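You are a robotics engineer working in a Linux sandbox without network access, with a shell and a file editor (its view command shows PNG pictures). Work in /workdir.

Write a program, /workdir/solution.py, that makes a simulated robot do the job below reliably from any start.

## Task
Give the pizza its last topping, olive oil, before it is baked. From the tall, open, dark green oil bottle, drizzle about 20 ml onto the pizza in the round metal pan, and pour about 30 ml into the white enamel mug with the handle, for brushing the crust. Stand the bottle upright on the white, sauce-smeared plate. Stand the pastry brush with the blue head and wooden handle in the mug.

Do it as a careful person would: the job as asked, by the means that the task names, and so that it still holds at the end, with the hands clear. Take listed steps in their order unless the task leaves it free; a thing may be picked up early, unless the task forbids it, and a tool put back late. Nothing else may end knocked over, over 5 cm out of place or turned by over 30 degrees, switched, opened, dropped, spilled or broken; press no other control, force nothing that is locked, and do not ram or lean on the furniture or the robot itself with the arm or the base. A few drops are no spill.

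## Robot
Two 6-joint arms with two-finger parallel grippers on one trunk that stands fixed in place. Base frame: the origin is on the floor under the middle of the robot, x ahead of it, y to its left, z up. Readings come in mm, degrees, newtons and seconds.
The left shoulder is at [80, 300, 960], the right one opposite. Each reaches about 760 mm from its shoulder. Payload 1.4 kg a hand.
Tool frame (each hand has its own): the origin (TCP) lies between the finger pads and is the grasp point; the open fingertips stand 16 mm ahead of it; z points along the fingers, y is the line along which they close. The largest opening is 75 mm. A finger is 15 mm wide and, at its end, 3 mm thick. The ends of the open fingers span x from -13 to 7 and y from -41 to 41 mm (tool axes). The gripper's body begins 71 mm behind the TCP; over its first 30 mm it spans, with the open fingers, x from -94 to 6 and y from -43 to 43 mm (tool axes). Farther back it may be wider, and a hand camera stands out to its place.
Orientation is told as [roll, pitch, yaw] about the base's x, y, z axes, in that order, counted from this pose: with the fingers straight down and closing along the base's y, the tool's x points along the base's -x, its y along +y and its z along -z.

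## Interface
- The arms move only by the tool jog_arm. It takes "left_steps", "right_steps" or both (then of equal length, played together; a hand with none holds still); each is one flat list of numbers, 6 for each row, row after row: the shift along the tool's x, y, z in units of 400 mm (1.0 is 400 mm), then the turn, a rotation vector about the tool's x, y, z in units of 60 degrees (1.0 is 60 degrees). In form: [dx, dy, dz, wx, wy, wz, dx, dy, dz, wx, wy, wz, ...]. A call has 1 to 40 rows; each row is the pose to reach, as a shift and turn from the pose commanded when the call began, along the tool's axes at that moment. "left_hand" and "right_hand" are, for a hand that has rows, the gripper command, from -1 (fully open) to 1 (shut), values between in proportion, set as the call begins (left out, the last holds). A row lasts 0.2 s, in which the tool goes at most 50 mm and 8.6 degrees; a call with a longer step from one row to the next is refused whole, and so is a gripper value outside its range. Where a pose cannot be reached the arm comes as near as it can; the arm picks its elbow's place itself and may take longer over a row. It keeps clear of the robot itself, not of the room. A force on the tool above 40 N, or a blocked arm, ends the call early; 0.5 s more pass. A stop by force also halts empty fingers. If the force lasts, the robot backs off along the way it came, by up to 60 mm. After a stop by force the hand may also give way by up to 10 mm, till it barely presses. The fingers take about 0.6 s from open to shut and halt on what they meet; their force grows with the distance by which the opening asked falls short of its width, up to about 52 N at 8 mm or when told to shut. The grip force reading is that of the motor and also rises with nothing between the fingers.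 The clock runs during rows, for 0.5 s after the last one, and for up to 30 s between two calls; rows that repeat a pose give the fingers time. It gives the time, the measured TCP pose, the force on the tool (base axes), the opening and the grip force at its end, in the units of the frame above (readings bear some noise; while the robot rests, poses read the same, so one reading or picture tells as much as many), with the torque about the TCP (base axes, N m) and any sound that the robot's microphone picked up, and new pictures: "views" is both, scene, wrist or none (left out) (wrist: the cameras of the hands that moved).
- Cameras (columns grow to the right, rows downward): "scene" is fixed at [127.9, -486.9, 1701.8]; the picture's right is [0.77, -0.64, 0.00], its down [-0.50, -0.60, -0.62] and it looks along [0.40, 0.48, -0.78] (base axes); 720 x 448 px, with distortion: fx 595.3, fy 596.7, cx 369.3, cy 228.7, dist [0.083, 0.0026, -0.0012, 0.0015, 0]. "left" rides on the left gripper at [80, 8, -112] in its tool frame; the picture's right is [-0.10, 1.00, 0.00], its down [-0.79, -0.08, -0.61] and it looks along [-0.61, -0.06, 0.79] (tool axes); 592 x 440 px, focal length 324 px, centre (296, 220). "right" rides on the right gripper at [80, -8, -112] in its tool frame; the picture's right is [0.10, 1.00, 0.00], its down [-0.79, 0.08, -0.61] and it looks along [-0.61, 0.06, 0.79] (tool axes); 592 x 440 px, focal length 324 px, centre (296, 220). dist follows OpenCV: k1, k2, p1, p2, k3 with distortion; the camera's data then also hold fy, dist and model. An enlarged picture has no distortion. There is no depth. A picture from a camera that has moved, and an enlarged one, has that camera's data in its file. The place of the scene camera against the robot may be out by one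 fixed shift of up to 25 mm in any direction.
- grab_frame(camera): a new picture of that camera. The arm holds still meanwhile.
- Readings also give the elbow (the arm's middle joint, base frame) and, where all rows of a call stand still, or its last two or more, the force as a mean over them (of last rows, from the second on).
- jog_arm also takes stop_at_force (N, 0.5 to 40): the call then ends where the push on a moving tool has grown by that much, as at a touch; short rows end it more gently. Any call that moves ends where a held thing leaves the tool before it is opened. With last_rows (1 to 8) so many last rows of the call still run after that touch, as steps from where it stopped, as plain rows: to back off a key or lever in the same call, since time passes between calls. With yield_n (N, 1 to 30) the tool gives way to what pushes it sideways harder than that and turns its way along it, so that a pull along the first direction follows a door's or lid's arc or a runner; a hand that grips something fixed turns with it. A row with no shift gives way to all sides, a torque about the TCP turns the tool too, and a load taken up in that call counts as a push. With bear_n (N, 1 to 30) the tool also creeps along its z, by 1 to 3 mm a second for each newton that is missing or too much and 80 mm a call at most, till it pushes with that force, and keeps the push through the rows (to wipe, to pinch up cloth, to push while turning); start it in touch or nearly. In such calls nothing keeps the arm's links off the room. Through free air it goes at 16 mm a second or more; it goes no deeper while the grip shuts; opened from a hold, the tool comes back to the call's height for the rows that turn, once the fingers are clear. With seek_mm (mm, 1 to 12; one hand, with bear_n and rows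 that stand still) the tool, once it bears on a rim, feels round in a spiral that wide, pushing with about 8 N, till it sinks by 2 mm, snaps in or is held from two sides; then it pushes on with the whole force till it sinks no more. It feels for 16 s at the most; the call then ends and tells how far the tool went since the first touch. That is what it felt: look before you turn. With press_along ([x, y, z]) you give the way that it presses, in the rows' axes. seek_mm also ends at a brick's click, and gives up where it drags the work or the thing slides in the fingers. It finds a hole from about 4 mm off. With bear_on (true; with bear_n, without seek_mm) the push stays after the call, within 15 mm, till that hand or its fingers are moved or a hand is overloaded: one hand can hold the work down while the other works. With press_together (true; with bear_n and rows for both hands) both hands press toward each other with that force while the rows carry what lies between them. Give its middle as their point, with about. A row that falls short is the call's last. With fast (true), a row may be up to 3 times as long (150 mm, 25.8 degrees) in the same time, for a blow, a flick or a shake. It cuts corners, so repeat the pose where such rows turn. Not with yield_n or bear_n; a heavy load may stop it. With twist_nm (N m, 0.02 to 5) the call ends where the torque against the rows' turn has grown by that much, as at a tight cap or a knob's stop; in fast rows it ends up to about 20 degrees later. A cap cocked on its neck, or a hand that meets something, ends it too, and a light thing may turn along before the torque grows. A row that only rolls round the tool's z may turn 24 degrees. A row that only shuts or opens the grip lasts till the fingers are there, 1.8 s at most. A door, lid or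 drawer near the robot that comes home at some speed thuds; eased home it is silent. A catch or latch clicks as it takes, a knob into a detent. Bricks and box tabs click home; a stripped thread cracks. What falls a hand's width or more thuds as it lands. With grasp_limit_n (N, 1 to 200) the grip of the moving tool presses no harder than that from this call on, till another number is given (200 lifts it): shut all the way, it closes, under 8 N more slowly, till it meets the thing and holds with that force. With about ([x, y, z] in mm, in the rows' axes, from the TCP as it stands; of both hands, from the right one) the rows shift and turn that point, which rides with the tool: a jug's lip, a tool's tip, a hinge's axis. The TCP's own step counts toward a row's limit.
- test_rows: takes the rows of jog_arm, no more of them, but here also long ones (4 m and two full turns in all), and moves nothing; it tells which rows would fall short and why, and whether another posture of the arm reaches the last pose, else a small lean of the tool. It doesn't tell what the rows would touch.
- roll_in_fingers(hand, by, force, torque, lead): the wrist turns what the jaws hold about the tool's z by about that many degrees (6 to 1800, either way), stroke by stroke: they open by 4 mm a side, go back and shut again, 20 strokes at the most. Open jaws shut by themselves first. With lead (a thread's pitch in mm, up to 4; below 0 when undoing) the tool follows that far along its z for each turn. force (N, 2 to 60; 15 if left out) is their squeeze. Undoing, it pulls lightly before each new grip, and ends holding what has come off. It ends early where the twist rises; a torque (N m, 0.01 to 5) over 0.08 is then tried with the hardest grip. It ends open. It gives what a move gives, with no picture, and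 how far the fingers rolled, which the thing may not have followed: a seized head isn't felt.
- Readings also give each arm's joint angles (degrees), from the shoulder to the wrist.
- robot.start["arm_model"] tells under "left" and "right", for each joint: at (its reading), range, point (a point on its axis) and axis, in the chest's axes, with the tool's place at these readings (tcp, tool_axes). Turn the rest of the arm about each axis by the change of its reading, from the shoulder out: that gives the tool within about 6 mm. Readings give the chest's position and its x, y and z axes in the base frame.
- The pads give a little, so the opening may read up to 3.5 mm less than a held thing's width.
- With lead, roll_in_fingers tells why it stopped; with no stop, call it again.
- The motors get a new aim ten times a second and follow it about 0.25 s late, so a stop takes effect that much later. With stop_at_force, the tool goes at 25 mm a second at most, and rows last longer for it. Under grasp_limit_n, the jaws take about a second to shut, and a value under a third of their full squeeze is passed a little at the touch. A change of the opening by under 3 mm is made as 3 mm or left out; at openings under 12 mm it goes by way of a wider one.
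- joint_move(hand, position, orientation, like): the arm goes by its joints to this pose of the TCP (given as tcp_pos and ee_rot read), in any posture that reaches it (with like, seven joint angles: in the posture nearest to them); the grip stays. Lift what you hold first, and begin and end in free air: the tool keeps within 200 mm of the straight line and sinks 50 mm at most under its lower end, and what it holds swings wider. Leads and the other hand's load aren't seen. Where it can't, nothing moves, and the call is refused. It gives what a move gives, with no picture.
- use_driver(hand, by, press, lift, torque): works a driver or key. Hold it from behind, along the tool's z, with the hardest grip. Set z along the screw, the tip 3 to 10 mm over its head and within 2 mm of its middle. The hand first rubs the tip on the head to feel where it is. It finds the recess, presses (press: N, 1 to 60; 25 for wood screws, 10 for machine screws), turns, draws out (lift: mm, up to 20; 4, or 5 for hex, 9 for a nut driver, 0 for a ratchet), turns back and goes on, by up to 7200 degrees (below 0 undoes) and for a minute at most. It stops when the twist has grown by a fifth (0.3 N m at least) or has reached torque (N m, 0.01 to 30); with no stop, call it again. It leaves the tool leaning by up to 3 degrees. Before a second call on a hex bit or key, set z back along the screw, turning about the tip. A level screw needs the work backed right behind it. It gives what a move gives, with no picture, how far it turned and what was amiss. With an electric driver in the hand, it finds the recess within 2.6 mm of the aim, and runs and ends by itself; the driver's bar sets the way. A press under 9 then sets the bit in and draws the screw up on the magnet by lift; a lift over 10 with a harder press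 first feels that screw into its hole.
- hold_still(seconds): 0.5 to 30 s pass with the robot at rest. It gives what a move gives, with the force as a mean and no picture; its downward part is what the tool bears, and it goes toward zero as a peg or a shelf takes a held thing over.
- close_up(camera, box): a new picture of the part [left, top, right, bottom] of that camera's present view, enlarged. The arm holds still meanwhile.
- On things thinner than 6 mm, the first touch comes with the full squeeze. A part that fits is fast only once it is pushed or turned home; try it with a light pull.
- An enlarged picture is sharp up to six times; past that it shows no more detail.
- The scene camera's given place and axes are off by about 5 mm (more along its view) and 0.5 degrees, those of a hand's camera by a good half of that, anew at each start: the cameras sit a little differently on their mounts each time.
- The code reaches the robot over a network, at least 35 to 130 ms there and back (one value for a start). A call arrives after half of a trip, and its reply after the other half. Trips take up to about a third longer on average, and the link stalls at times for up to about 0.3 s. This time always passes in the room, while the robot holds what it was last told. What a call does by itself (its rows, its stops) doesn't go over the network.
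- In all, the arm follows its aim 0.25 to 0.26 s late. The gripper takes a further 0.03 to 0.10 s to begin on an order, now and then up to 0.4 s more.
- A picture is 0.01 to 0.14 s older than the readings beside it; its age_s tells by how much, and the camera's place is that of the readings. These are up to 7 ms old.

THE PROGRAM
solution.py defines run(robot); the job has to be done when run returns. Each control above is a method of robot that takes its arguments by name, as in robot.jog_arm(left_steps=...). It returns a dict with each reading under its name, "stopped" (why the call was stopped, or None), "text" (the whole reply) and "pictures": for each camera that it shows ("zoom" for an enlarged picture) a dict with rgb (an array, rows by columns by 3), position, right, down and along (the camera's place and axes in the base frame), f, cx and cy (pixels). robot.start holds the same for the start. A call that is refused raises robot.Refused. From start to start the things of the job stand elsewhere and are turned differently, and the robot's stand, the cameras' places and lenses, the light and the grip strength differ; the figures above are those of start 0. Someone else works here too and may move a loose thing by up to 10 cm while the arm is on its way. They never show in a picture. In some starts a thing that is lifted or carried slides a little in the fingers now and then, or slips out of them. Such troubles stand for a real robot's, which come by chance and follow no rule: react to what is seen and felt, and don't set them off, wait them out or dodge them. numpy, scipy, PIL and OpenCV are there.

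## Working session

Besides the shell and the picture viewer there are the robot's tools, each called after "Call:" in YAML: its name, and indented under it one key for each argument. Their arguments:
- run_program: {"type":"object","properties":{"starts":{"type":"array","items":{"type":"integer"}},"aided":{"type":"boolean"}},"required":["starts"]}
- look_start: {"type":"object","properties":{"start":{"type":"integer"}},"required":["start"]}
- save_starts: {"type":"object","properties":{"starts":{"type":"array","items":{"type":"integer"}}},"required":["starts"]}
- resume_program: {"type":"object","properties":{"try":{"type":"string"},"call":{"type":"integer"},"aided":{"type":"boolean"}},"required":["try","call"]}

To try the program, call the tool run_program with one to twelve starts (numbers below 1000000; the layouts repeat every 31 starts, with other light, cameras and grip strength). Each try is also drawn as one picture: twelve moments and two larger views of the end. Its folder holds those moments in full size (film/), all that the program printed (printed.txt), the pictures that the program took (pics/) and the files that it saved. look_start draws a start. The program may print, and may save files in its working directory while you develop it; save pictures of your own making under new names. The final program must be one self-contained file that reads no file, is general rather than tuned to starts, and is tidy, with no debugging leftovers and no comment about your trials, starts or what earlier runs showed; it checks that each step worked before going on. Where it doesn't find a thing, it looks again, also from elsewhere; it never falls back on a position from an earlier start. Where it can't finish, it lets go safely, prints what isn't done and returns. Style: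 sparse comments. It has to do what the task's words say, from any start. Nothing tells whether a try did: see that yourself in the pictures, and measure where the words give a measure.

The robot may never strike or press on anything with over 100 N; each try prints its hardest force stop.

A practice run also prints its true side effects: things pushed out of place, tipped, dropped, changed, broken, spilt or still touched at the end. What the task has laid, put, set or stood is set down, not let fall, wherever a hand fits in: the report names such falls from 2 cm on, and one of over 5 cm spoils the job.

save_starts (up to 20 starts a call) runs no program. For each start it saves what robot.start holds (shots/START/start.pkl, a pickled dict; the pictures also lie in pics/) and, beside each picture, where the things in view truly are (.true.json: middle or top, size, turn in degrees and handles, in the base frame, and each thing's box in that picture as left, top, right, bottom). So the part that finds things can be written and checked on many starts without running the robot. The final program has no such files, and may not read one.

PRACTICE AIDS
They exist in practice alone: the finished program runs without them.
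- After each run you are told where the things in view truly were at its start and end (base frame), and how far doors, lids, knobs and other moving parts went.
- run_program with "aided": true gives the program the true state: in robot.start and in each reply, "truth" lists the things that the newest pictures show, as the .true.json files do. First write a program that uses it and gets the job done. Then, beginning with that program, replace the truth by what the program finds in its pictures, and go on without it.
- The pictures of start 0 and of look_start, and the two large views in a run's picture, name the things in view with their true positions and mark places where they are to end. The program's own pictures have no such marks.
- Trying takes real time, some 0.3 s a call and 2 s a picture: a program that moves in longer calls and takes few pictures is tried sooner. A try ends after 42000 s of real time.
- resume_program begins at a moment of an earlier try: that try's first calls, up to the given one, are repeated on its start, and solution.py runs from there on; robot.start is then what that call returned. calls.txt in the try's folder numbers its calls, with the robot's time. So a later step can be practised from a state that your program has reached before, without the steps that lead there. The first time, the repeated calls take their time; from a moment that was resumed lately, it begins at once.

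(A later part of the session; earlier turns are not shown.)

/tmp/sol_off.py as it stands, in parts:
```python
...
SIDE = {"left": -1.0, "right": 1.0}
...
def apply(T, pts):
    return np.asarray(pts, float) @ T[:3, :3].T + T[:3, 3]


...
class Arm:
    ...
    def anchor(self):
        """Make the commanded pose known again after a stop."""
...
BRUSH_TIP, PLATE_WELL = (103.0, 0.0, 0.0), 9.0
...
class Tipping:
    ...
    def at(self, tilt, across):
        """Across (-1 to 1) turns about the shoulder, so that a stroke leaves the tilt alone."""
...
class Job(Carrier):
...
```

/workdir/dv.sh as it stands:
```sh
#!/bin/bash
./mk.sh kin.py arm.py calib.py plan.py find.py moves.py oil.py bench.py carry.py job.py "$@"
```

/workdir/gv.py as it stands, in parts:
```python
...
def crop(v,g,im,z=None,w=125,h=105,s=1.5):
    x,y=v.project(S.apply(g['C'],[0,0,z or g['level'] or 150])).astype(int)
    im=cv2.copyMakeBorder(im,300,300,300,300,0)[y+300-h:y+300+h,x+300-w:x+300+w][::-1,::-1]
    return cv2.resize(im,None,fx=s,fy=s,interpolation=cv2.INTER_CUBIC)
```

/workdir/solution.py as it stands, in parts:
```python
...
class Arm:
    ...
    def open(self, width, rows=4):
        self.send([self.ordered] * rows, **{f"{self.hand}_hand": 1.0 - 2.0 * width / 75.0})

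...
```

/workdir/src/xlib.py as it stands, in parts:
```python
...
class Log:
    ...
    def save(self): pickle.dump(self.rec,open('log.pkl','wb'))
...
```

Call:
run_program:
  starts: [169,176,191]

```text
start 169: the program ran to its end; ended at 683 s after 252 calls; force stops 0; side effects: none; picture: runs/028_start169/film.png
truly, at the start (base frame, mm): olive oil bottle middle [510.0, -302.0, 884.0], turned 117.0 degrees; pizza pan middle [691.0, 57.0, 763.0], turned 90.0 degrees; enamel mug middle [397.0, -76.0, 780.0], turned -78.0 degrees; side plate middle [718.0, -299.0, 750.0], turned -94.0 degrees; pastry brush middle [600.0, 333.0, 746.0], turned 30.0 degrees; mug top [394.0, -61.0, 744.0], turned -78.0 degrees; large glass bowl middle [440.0, 580.0, 779.0], turned 90.0 degrees; garlic slice middle [546.0, 111.0, 755.0], turned 90.0 degrees; green pepper strip middle [596.0, 165.0, 761.0], turned 90.0 degrees; red pepper strip middle [587.0, 140.0, 756.0], turned 90.0 degrees; red pepper strip middle [557.0, 93.0, 756.0], turned 90.0 degrees; green pepper strip middle [580.0, 86.0, 759.0], turned 90.0 degrees; green pepper strip middle [553.0, 46.0, 757.0], turned 90.0 degrees
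truly, at the end (base frame, mm): olive oil bottle middle [724.0, -298.0, 890.0], turned 90.0 degrees; pizza pan middle [691.0, 57.0, 763.0], turned 90.0 degrees; enamel mug middle [398.0, -74.0, 780.0], turned -78.0 degrees; side plate middle [718.0, -299.0, 750.0], turned -94.0 degrees; pastry brush middle [429.0, -43.0, 826.0], turned -154.0 degrees; large glass bowl middle [440.0, 580.0, 779.0], turned 90.0 degrees
pan: 18.7 ml of oil
mug: 29.8 ml of oil
Done.

start 176: the program ran to its end; ended at 1127 s after 455 calls; force stops 0; side effects: none; picture: runs/028_start176/film.png
truly, at the start (base frame, mm): olive oil bottle middle [428.0, -235.0, 884.0], turned 146.0 degrees; pizza pan middle [691.0, 57.0, 763.0], turned 90.0 degrees; enamel mug middle [382.0, 115.0, 780.0], turned 14.0 degrees; side plate middle [760.0, -271.0, 750.0], turned -170.0 degrees; pastry brush middle [456.0, 339.0, 746.0], turned -43.0 degrees; mug top [367.0, 111.0, 744.0], turned 14.0 degrees; green pepper strip middle [553.0, 46.0, 757.0], turned 90.0 degrees; red pepper strip middle [557.0, 92.0, 756.0], turned 90.0 degrees; green pepper strip middle [580.0, 86.0, 759.0], turned 90.0 degrees; green pepper strip middle [566.0, 2.0, 757.0], turned 90.0 degrees; red pepper strip middle [587.0, 139.0, 756.0], turned 90.0 degrees; green pepper strip middle [596.0, 165.0, 761.0], turned 90.0 degrees; green pepper strip middle [596.0, 92.0, 756.0], turned 90.0 degrees; red pepper strip middle [589.0, 43.0, 757.0], turned 90.0 degrees
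truly, at the end (base frame, mm): olive oil bottle middle [758.0, -271.0, 890.0], turned 92.0 degrees; pizza pan middle [691.0, 57.0, 763.0], turned 90.0 degrees; enamel mug middle [381.0, 114.0, 780.0], turned 15.0 degrees; side plate middle [760.0, -271.0, 750.0], turned -170.0 degrees; pastry brush middle [355.0, 74.0, 826.0], turned 73.0 degrees; mug top [367.0, 111.0, 744.0], turned 15.0 degrees; large glass bowl middle [440.0, 581.0, 779.0], turned 90.0 degrees; green pepper strip middle [436.0, 784.0, 784.0], turned 90.0 degrees; green pepper strip middle [414.0, 784.0, 778.0], turned 90.0 degrees; red pepper strip middle [428.0, 796.0, 787.0], turned 89.0 degrees; green pepper strip middle [417.0, 810.0, 783.0], turned 89.0 degrees
Trouble: the right arm was halted: stopped in row 14 (right hand): the held thing left the tool; the commanded pose is now the measured one
pan: 19.7 ml of oil
Trouble: the right hand has lost its hold
mug: 30.8 ml of oil
Done.

start 191: the program ran to its end; ended at 1192 s after 468 calls; force stops 0; side effects: none; picture: runs/028_start191/film.png
truly, at the start (base frame, mm): olive oil bottle middle [448.0, -247.0, 884.0], turned -178.0 degrees; pizza pan middle [741.0, 7.0, 763.0], turned 90.0 degrees; enamel mug middle [420.0, 82.0, 780.0], turned 92.0 degrees; side plate middle [733.0, -322.0, 750.0], turned -24.0 degrees; pastry brush middle [591.0, 334.0, 746.0], turned -132.0 degrees; mug top [420.0, 67.0, 744.0], turned 92.0 degrees
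truly, at the end (base frame, mm): olive oil bottle middle [732.0, -321.0, 890.0], turned 178.0 degrees; pizza pan middle [741.0, 7.0, 763.0], turned 90.0 degrees; enamel mug middle [420.0, 82.0, 780.0], turned 92.0 degrees; side plate middle [733.0, -322.0, 750.0], turned -24.0 degrees; pastry brush middle [440.0, 100.0, 826.0], turned -122.0 degrees; mug top [420.0, 67.0, 744.0], turned 92.0 degrees; large glass bowl middle [490.0, 530.0, 779.0], turned 90.0 degrees
pan: 19.3 ml of oil
Trouble: the right arm was halted: stopped in row 10 (right hand): the held thing left the tool; the commanded pose is now the measured one
mug: 30.3 ml of oil
Done.
```

```bash
cd /workdir; cp solution.py good_028.py; python - <<'E'
from PIL import Image
ims=[Image.open(f'runs/028_start{s}/film.png') for s in (169,176,191)]
o=Image.new('RGB',(1280,1400))
for i,m in enumerate(ims):
    o.paste(m.crop((0,600,640,1000)),(640*(i%2),400*(i//2)))
o.paste(ims[0].crop((0,0,1280,600)),(0,800))
import glob
fs=sorted(glob.glob('runs/028_start169/pics/*left.png'))[-6:]
for i,f in enumerate(fs): o.paste(Image.open(f).resize((213,200)),(640+213*(i%3),400+200*(i//3)))
o.save('/tmp/e028.png')
E
```

```text
(no output)
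```

View /tmp/e028.png

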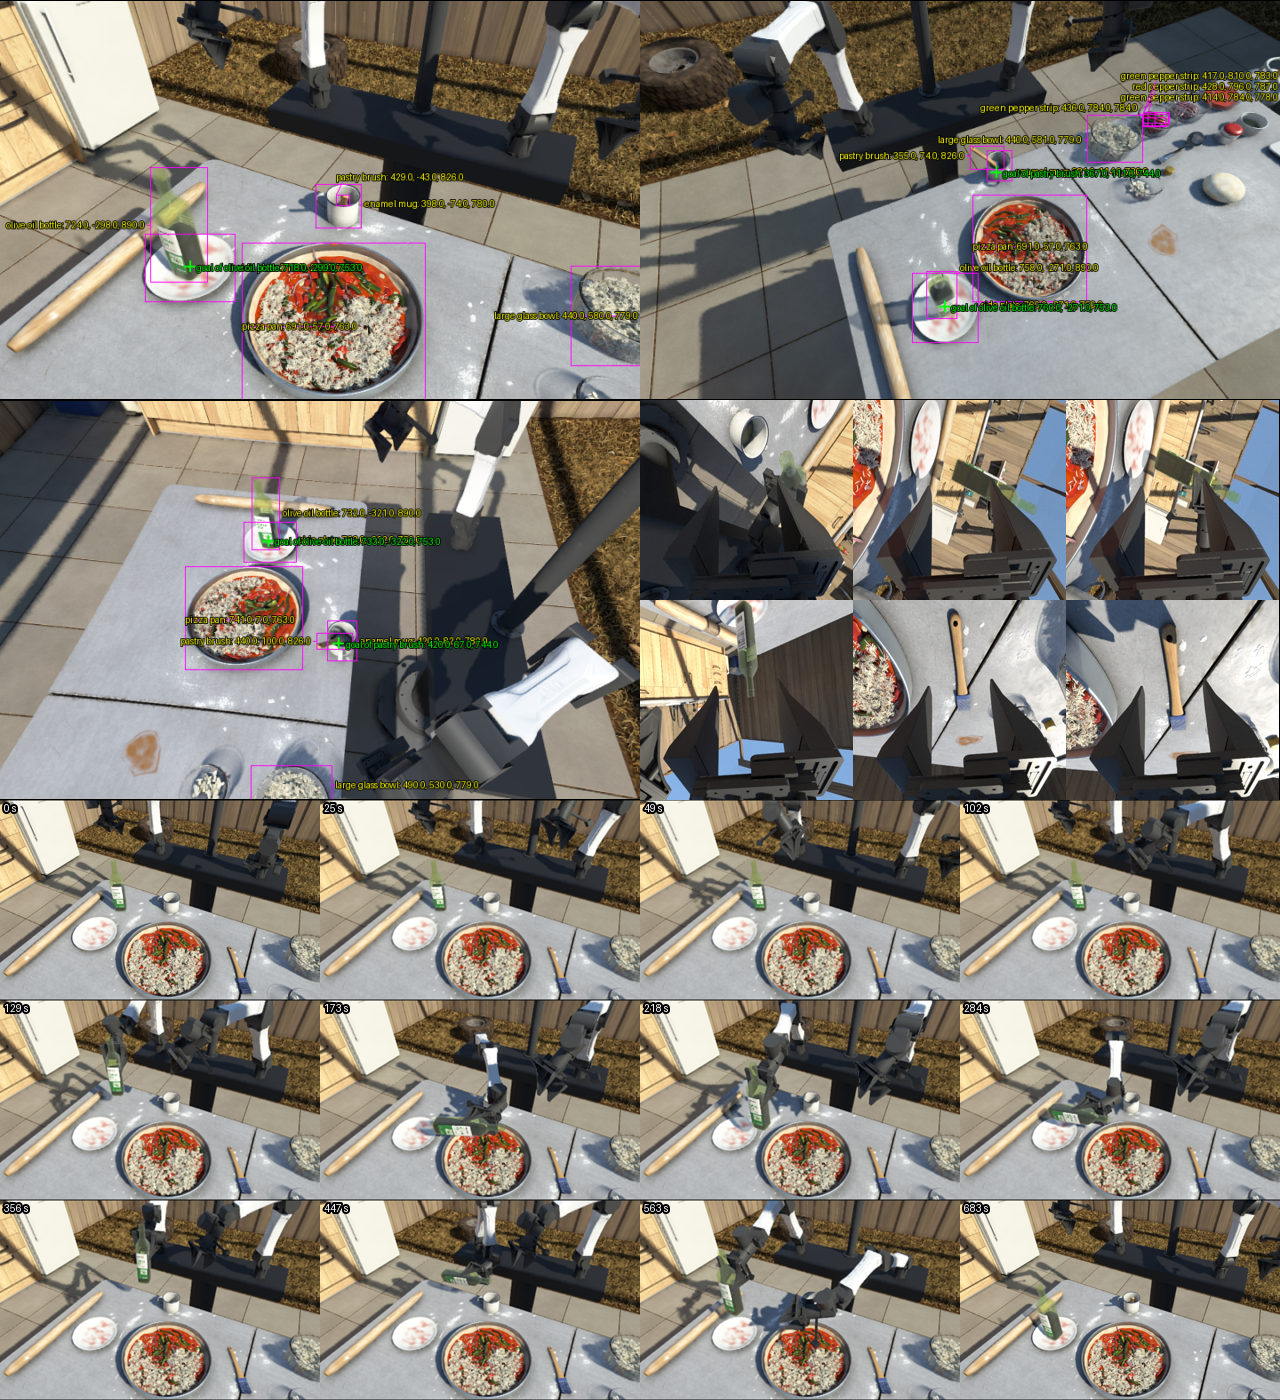

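```bash
cd /workdir; cat > src/x12.py <<'E'


def _show(name):
    f = getattr(Job, name)
    def g(self, *a, **k):
        r = f(self, *a, **k)
        print(name, [x for x in a if isinstance(x, str) or isinstance(x, tuple)], r if isinstance(r, bool) else "", "low", self.low,
              "gaps", [arm.gap for arm in self.arms], self.at["brush"][:3, 3].round() if "brush" in self.at else "held", self.arms[0].clock)
        return r
    setattr(Job, name, g)
for _n in ("survey", "shift", "pick", "locate", "see_brush"):
    _show(_n)
_fhb, _count = fit_held_brush, []
def fit_held_brush(view, table, K, grip):
    r = _fhb(view, table, K, grip); _count.append(1)
    print("held fit", None if r is None else (apply(r, BRUSH_TIP) - apply(K, BRUSH_TIP)).round(1))
    return None if len(_count) == 1 else r
Job.dose = Job.put_bottle = lambda *a: None
_init = Job.__init__
def _again(self, robot):
    robot.start["pictures"] = {h: robot.grab_frame(camera=h)["pictures"][h] for h in SIDE}
    _init(self, robot)
    for arm in self.arms:
        arm.anchor()
Job.__init__ = _again
E
./dv.sh x12.py; grep -n "close_up\|grab_frame" runs/027_start169/calls.txt | tail -3
```

```text
1961 ../solution.py
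226:226 651.9 s grab_frame
228:228 654.0 s grab_frame
231:231 659.5 s grab_frame
```

Call:
resume_program:
  try: "027_start169"
  call: 240

```text
start 169: the program ran to its end; ended at 939 s after 134 calls; force stops 0; side effects: none; picture: runs/029_start169/film.png
truly, at the start (base frame, mm): olive oil bottle middle [510.0, -302.0, 884.0], turned 117.0 degrees; pizza pan middle [691.0, 57.0, 763.0], turned 90.0 degrees; enamel mug middle [397.0, -76.0, 780.0], turned -78.0 degrees; side plate middle [718.0, -299.0, 750.0], turned -94.0 degrees; pastry brush middle [600.0, 333.0, 746.0], turned 30.0 degrees; mug top [394.0, -61.0, 744.0], turned -78.0 degrees; large glass bowl middle [440.0, 580.0, 779.0], turned 90.0 degrees; garlic slice middle [546.0, 111.0, 755.0], turned 90.0 degrees; green pepper strip middle [596.0, 165.0, 761.0], turned 90.0 degrees; red pepper strip middle [587.0, 140.0, 756.0], turned 90.0 degrees; red pepper strip middle [557.0, 93.0, 756.0], turned 90.0 degrees; green pepper strip middle [580.0, 86.0, 759.0], turned 90.0 degrees; green pepper strip middle [553.0, 46.0, 757.0], turned 90.0 degrees
truly, at the end (base frame, mm): olive oil bottle middle [725.0, -299.0, 890.0], turned 90.0 degrees; pizza pan middle [691.0, 57.0, 763.0], turned 90.0 degrees; enamel mug middle [394.0, -78.0, 780.0], turned -79.0 degrees; side plate middle [718.0, -299.0, 750.0], turned -94.0 degrees; pastry brush middle [362.0, -87.0, 826.0], turned 39.0 degrees; large glass bowl middle [440.0, 580.0, 779.0], turned 90.0 degrees
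survey []  low 38.0 gaps [75.0, 74.5] [668. 296. 746.] 719.8
shift ['brush', (52.0, 8.0, 40.0)] False low 38.0 gaps [75.0, 74.5] [668. 296. 746.] 719.8
shift ['brush', (66.0, 14.0, 50.0)] False low 38.0 gaps [75.0, 74.5] [668. 296. 746.] 719.8
shift ['brush', (52.0, 8.0, 40.0)] False low 16.0 gaps [75.0, 74.5] [668. 296. 746.] 719.8
shift ['brush', (66.0, 14.0, 50.0)] False low 16.0 gaps [75.0, 74.5] [668. 296. 746.] 719.8
locate ['brush']  low 16.0 gaps [75.0, 74.5] [683. 292. 746.] 808.2
pick ['brush', (52.0, 8.0, 40.0)] False low 16.0 gaps [75.0, 74.5] [683. 292. 746.] 808.2
shift ['brush', (52.0, 8.0, 40.0)] True low 16.0 gaps [75.0, 74.5] [683. 292. 746.] 808.2
shift ['brush', (52.0, 8.0, 40.0)] False low 16.0 gaps [75.0, 74.5] [683. 292. 746.] 808.2
shift ['brush', (66.0, 14.0, 50.0)] False low 16.0 gaps [75.0, 74.5] [683. 292. 746.] 808.2
pick ['brush', (52.0, 8.0, 40.0)] True low 16.0 gaps [24.4, 74.5] held 839.4
locate ['brush']  low 16.0 gaps [75.0, 74.5] [616. 295. 746.] 870.4
shift ['brush', (52.0, 8.0, 40.0)] True low 16.0 gaps [75.0, 74.5] [616. 295. 746.] 870.4
pick ['brush', (44.0, 8.0, 24.0)] True low 16.0 gaps [16.5, 74.5] held 892.1
held fit [  4.3  -1.9 -10.1]
held fit [-1.3 -2.3 -0.9]
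see_brush []  low 16.0 gaps [16.5, 74.5] held 909.4
Done.
```

```bash
cd /workdir; ./dv.sh; cmp solution.py good_028.py && echo "clean build restored"
```

```text
1936 ../solution.py
clean build restored
```

View /workdir/runs/029_start169/film.png

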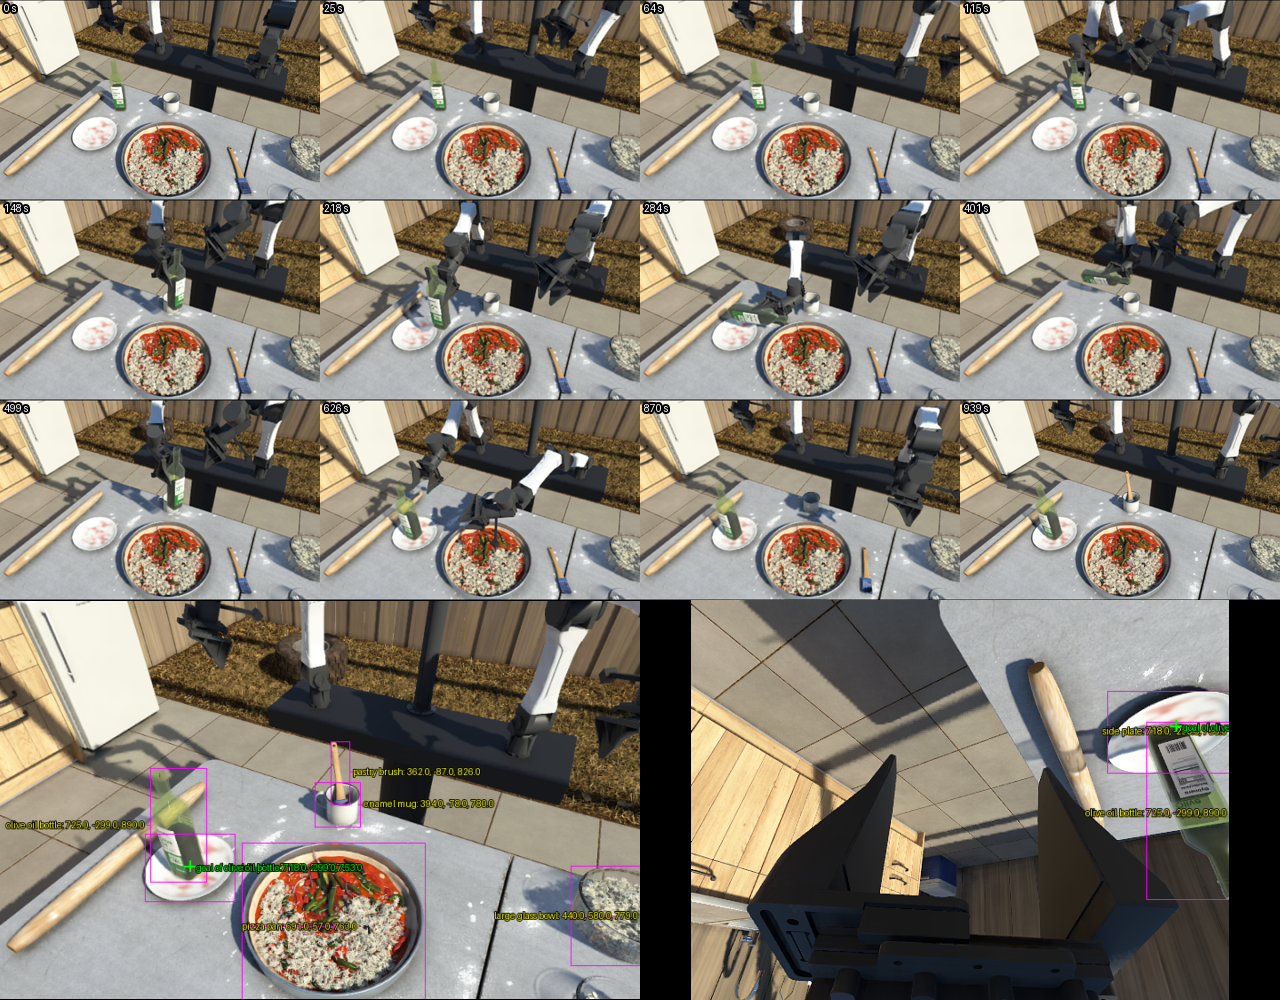

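Call:
run_program:
  starts: [203,213]

```text
start 203: the program ran to its end; ended at 848 s after 335 calls; force stops 0; side effects: none; picture: runs/030_start203/film.png
truly, at the start (base frame, mm): olive oil bottle middle [523.0, -250.0, 884.0], turned 84.0 degrees; pizza pan middle [691.0, 57.0, 763.0], turned 90.0 degrees; enamel mug middle [402.0, -27.0, 780.0], turned 55.0 degrees; side plate middle [741.0, -276.0, 750.0], turned -149.0 degrees; pastry brush middle [621.0, 338.0, 746.0], turned -149.0 degrees; mug top [393.0, -39.0, 744.0], turned 55.0 degrees; large glass bowl middle [440.0, 580.0, 779.0], turned 90.0 degrees; garlic slice middle [546.0, 111.0, 755.0], turned 90.0 degrees; green pepper strip middle [596.0, 165.0, 761.0], turned 90.0 degrees; red pepper strip middle [587.0, 140.0, 756.0], turned 90.0 degrees; red pepper strip middle [557.0, 93.0, 756.0], turned 90.0 degrees; green pepper strip middle [580.0, 86.0, 759.0], turned 90.0 degrees; green pepper strip middle [553.0, 46.0, 757.0], turned 90.0 degrees
truly, at the end (base frame, mm): olive oil bottle middle [741.0, -276.0, 890.0], turned 93.0 degrees; pizza pan middle [691.0, 57.0, 763.0], turned 90.0 degrees; enamel mug middle [400.0, -28.0, 780.0], turned 55.0 degrees; side plate middle [741.0, -276.0, 750.0], turned -149.0 degrees; pastry brush middle [376.0, -75.0, 826.0], turned 67.0 degrees; large glass bowl middle [440.0, 580.0, 779.0], turned 90.0 degrees
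pan: 18.8 ml of oil
mug: 30.4 ml of oil
Trouble: the left arm was halted: stopped in row 6 (left hand): the held thing left the tool; the commanded pose is now the measured one
Done.

start 213: the program ran to its end; ended at 676 s after 255 calls; force stops 0; side effects: none; picture: runs/030_start213/film.png
truly, at the start (base frame, mm): olive oil bottle middle [539.0, -331.0, 884.0], turned -16.0 degrees; pizza pan middle [641.0, 7.0, 763.0], turned 90.0 degrees; enamel mug middle [345.0, -31.0, 780.0], turned -148.0 degrees; side plate middle [750.0, -348.0, 750.0], turned -22.0 degrees; pastry brush middle [640.0, 267.0, 746.0], turned 19.0 degrees; red pepper strip middle [507.0, 42.0, 756.0], turned 90.0 degrees; green pepper strip middle [503.0, -4.0, 757.0], turned 90.0 degrees; green pepper strip middle [530.0, 36.0, 759.0], turned 90.0 degrees; red pepper strip middle [537.0, 89.0, 756.0], turned 90.0 degrees; green pepper strip middle [546.0, 115.0, 761.0], turned 90.0 degrees; red pepper strip middle [542.0, 63.0, 756.0], turned 90.0 degrees; green pepper strip middle [546.0, 42.0, 756.0], turned 90.0 degrees; green pepper strip middle [516.0, -48.0, 757.0], turned 90.0 degrees; onion sliver middle [526.0, -32.0, 755.0], turned 90.0 degrees; red pepper strip middle [539.0, -7.0, 757.0], turned 90.0 degrees; green pepper strip middle [562.0, 23.0, 760.0], turned 90.0 degrees
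truly, at the end (base frame, mm): olive oil bottle middle [750.0, -349.0, 890.0], turned -4.0 degrees; pizza pan middle [641.0, 7.0, 763.0], turned 90.0 degrees; enamel mug middle [343.0, -32.0, 780.0], turned -148.0 degrees; side plate middle [750.0, -348.0, 750.0], turned -22.0 degrees; pastry brush middle [325.0, -54.0, 839.0], turned 47.0 degrees; large glass bowl middle [390.0, 530.0, 779.0], turned 90.0 degrees; green pepper strip middle [386.0, 734.0, 784.0], turned 90.0 degrees; red pepper strip middle [378.0, 746.0, 787.0], turned 89.0 degrees; green pepper strip middle [367.0, 760.0, 783.0], turned 89.0 degrees; red pepper strip middle [360.0, 773.0, 784.0], turned 89.0 degrees; pepper bowl middle [375.0, 750.0, 769.0], turned 90.0 degrees; small glass bowl middle [610.0, 510.0, 764.0], turned 90.0 degrees
pan: 19.1 ml of oil
mug: 30.1 ml of oil
Done.
```

```bash
cd /workdir; ls runs/030_start213/pics | tail -6; ls runs/030_start213/film; python - <<'E'
from PIL import Image
import glob
o=Image.new('RGB',(1280,876))
for i,s in enumerate((203,213)):
    o.paste(Image.open(f'runs/030_start{s}/film.png').crop((0,600,640,1000)),(640*i,0))
    f=sorted(glob.glob(f'runs/030_start{s}/pics/*.png'))[-1]
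    o.paste(Image.open(f).resize((640,476)),(640*i,400))
o.save('/tmp/e030.png')
E
```

```text
280_right.json
280_right.png
282_right.json
282_right.png
295_right.json
295_right.png
00_0s.png
01_26s.png
02_50s.png
03_97s.png
04_135s.png
05_179s.png
06_229s.png
07_291s.png
08_376s.png
09_451s.png
10_561s.png
11_676s.png
```

View /tmp/e030.png

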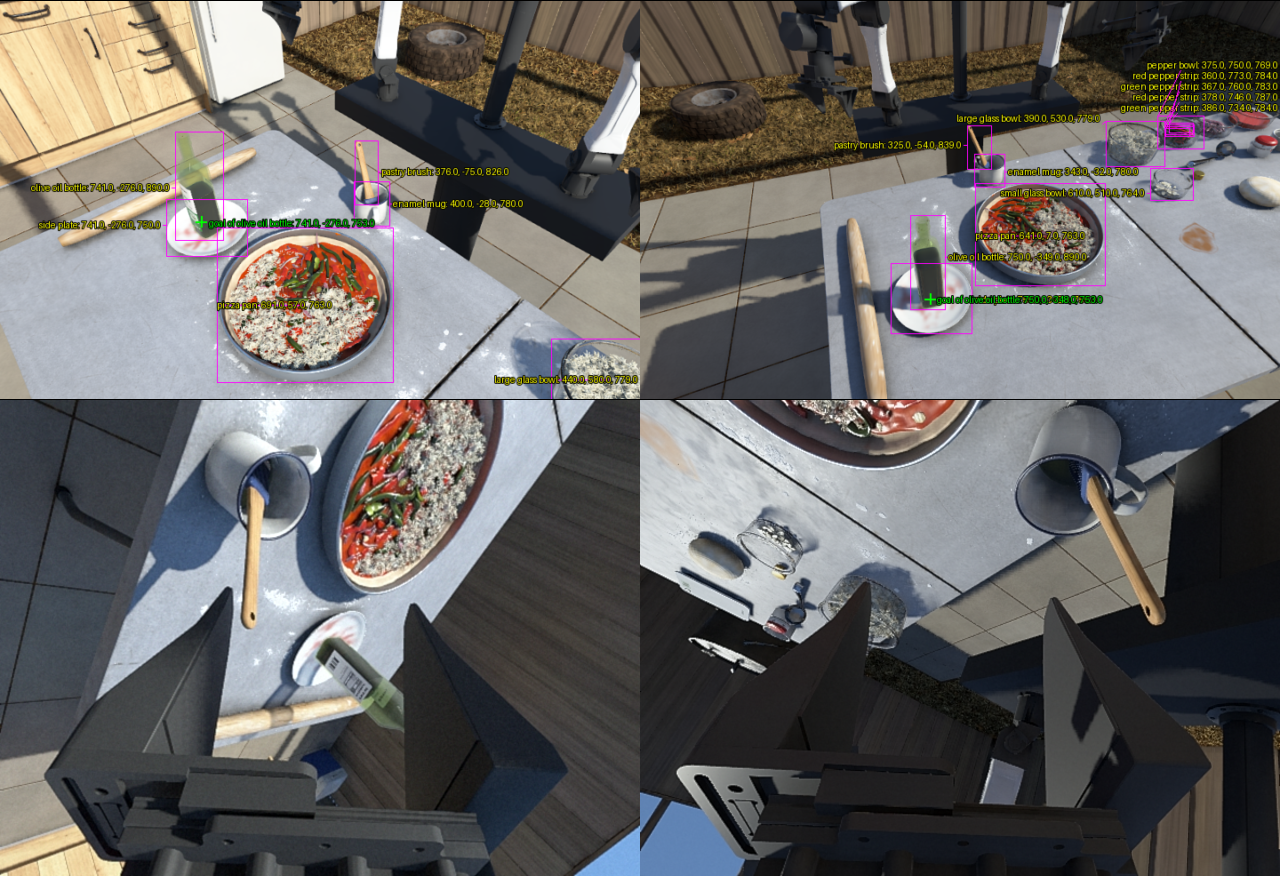

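```bash
cd /workdir; cmp solution.py runs/030_start213/solution.py && echo "identical to the last tested file"; python -c "import ast;ast.parse(open('solution.py').read());print('parses')"; grep -nE "^(import|from) " solution.py; grep -nE "pickle|truth|[^._a-z]open\(|imwrite|\.save\(" solution.py | grep -v "def open"; grep -n "print(" solution.py; grep -n "#" solution.py | cut -c1-165; grep -niE "trial|debug|earlier run|start [0-9]" solution.py; for d in runs/02[5-8]_* runs/030_*; do echo $d $(grep -cE "left the tool|lost its hold" $d/printed.txt) $(grep -E "^pan|^mug" $d/printed.txt | cut -d' ' -f2); done
```

```text
identical to the last tested file
parses
1:import contextlib
2:import functools
3:import itertools
4:import math
6:import cv2
7:import numpy as np
8:from scipy.spatial.transform import Rotation
1808:                return print(f"{name}: {sum(poured):.1f} ml of oil")
1935:            print("Trouble:", trouble)
1936:    print("Not done: " + "; ".join(step for step, _ in todo) if todo else "Done.")
161:# The corners of a finger in the tool's frame, with y counted from its pad.
215:        # Six joint offsets, the camera's turn and shift on its mount, the shift of the arm's base.
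445:        # Unknowns: each view's own small error, three rims' shifts, both arms' errors, the table's height.
606:# Rims: radius, height over the table, and the brightness across them from inside to outside.
708:# The bottle's sections: height, outer half-width, squareness. Its labels are on the -y and +y faces.
959:# Where the lip goes: how far short of the vessel's middle, and how far to each side.
1248:# How high over the table an arm stays: on its ways, and at its work (as a rule, and where that will not do).
1254:# For each thing: the height to look at, and the camera's wished rise and distance.
1435:# For what is carried: its spheres, its weight and the height of its centre; its outline.
1439:# For each part that is gripped: the fingers' opening beside it, and its least and greatest width.
1450:        # The load's pose in the tool, where it came from, the steps to its grip, and its true frame in the one used for these.
1645:# Degrees that are taken off the next tilt for each millilitre poured, so that a stroke errs on the small side.
1647:# The strokes on the pizza: how far short of its middle, and how far aside.
1649:# Ways to shift the brush, the surest first: the part, places along it, the hand's sideways leans, the discomfort allowed.
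1664:        # The bottle's pose in the tool as last seen, its label's print, and the headings and heights from which to gauge.
1666:        # Millilitres in the bottle at first and at the last gauging; the stroke that is not gauged yet; the tilt's error.
810:                for trial in (x + step, x - step):
811:                    value = score(trial)
813:                        x, best = trial, value
runs/025_start112 0 18.7 29.0
runs/026_start127 0 19.7 29.3
runs/026_start135 1 19.4 29.8
runs/026_start140 0 21.5 30.3
runs/027_start157 0 19.1 29.4
runs/027_start162 2 18.8 31.5
runs/027_start169 0 20.5 28.8
runs/028_start169 0 18.7 29.8
runs/028_start176 2 19.7 30.8
runs/028_start191 1 19.3 30.3
runs/030_start203 1 18.8 30.4
runs/030_start213 0 19.1 30.1
```

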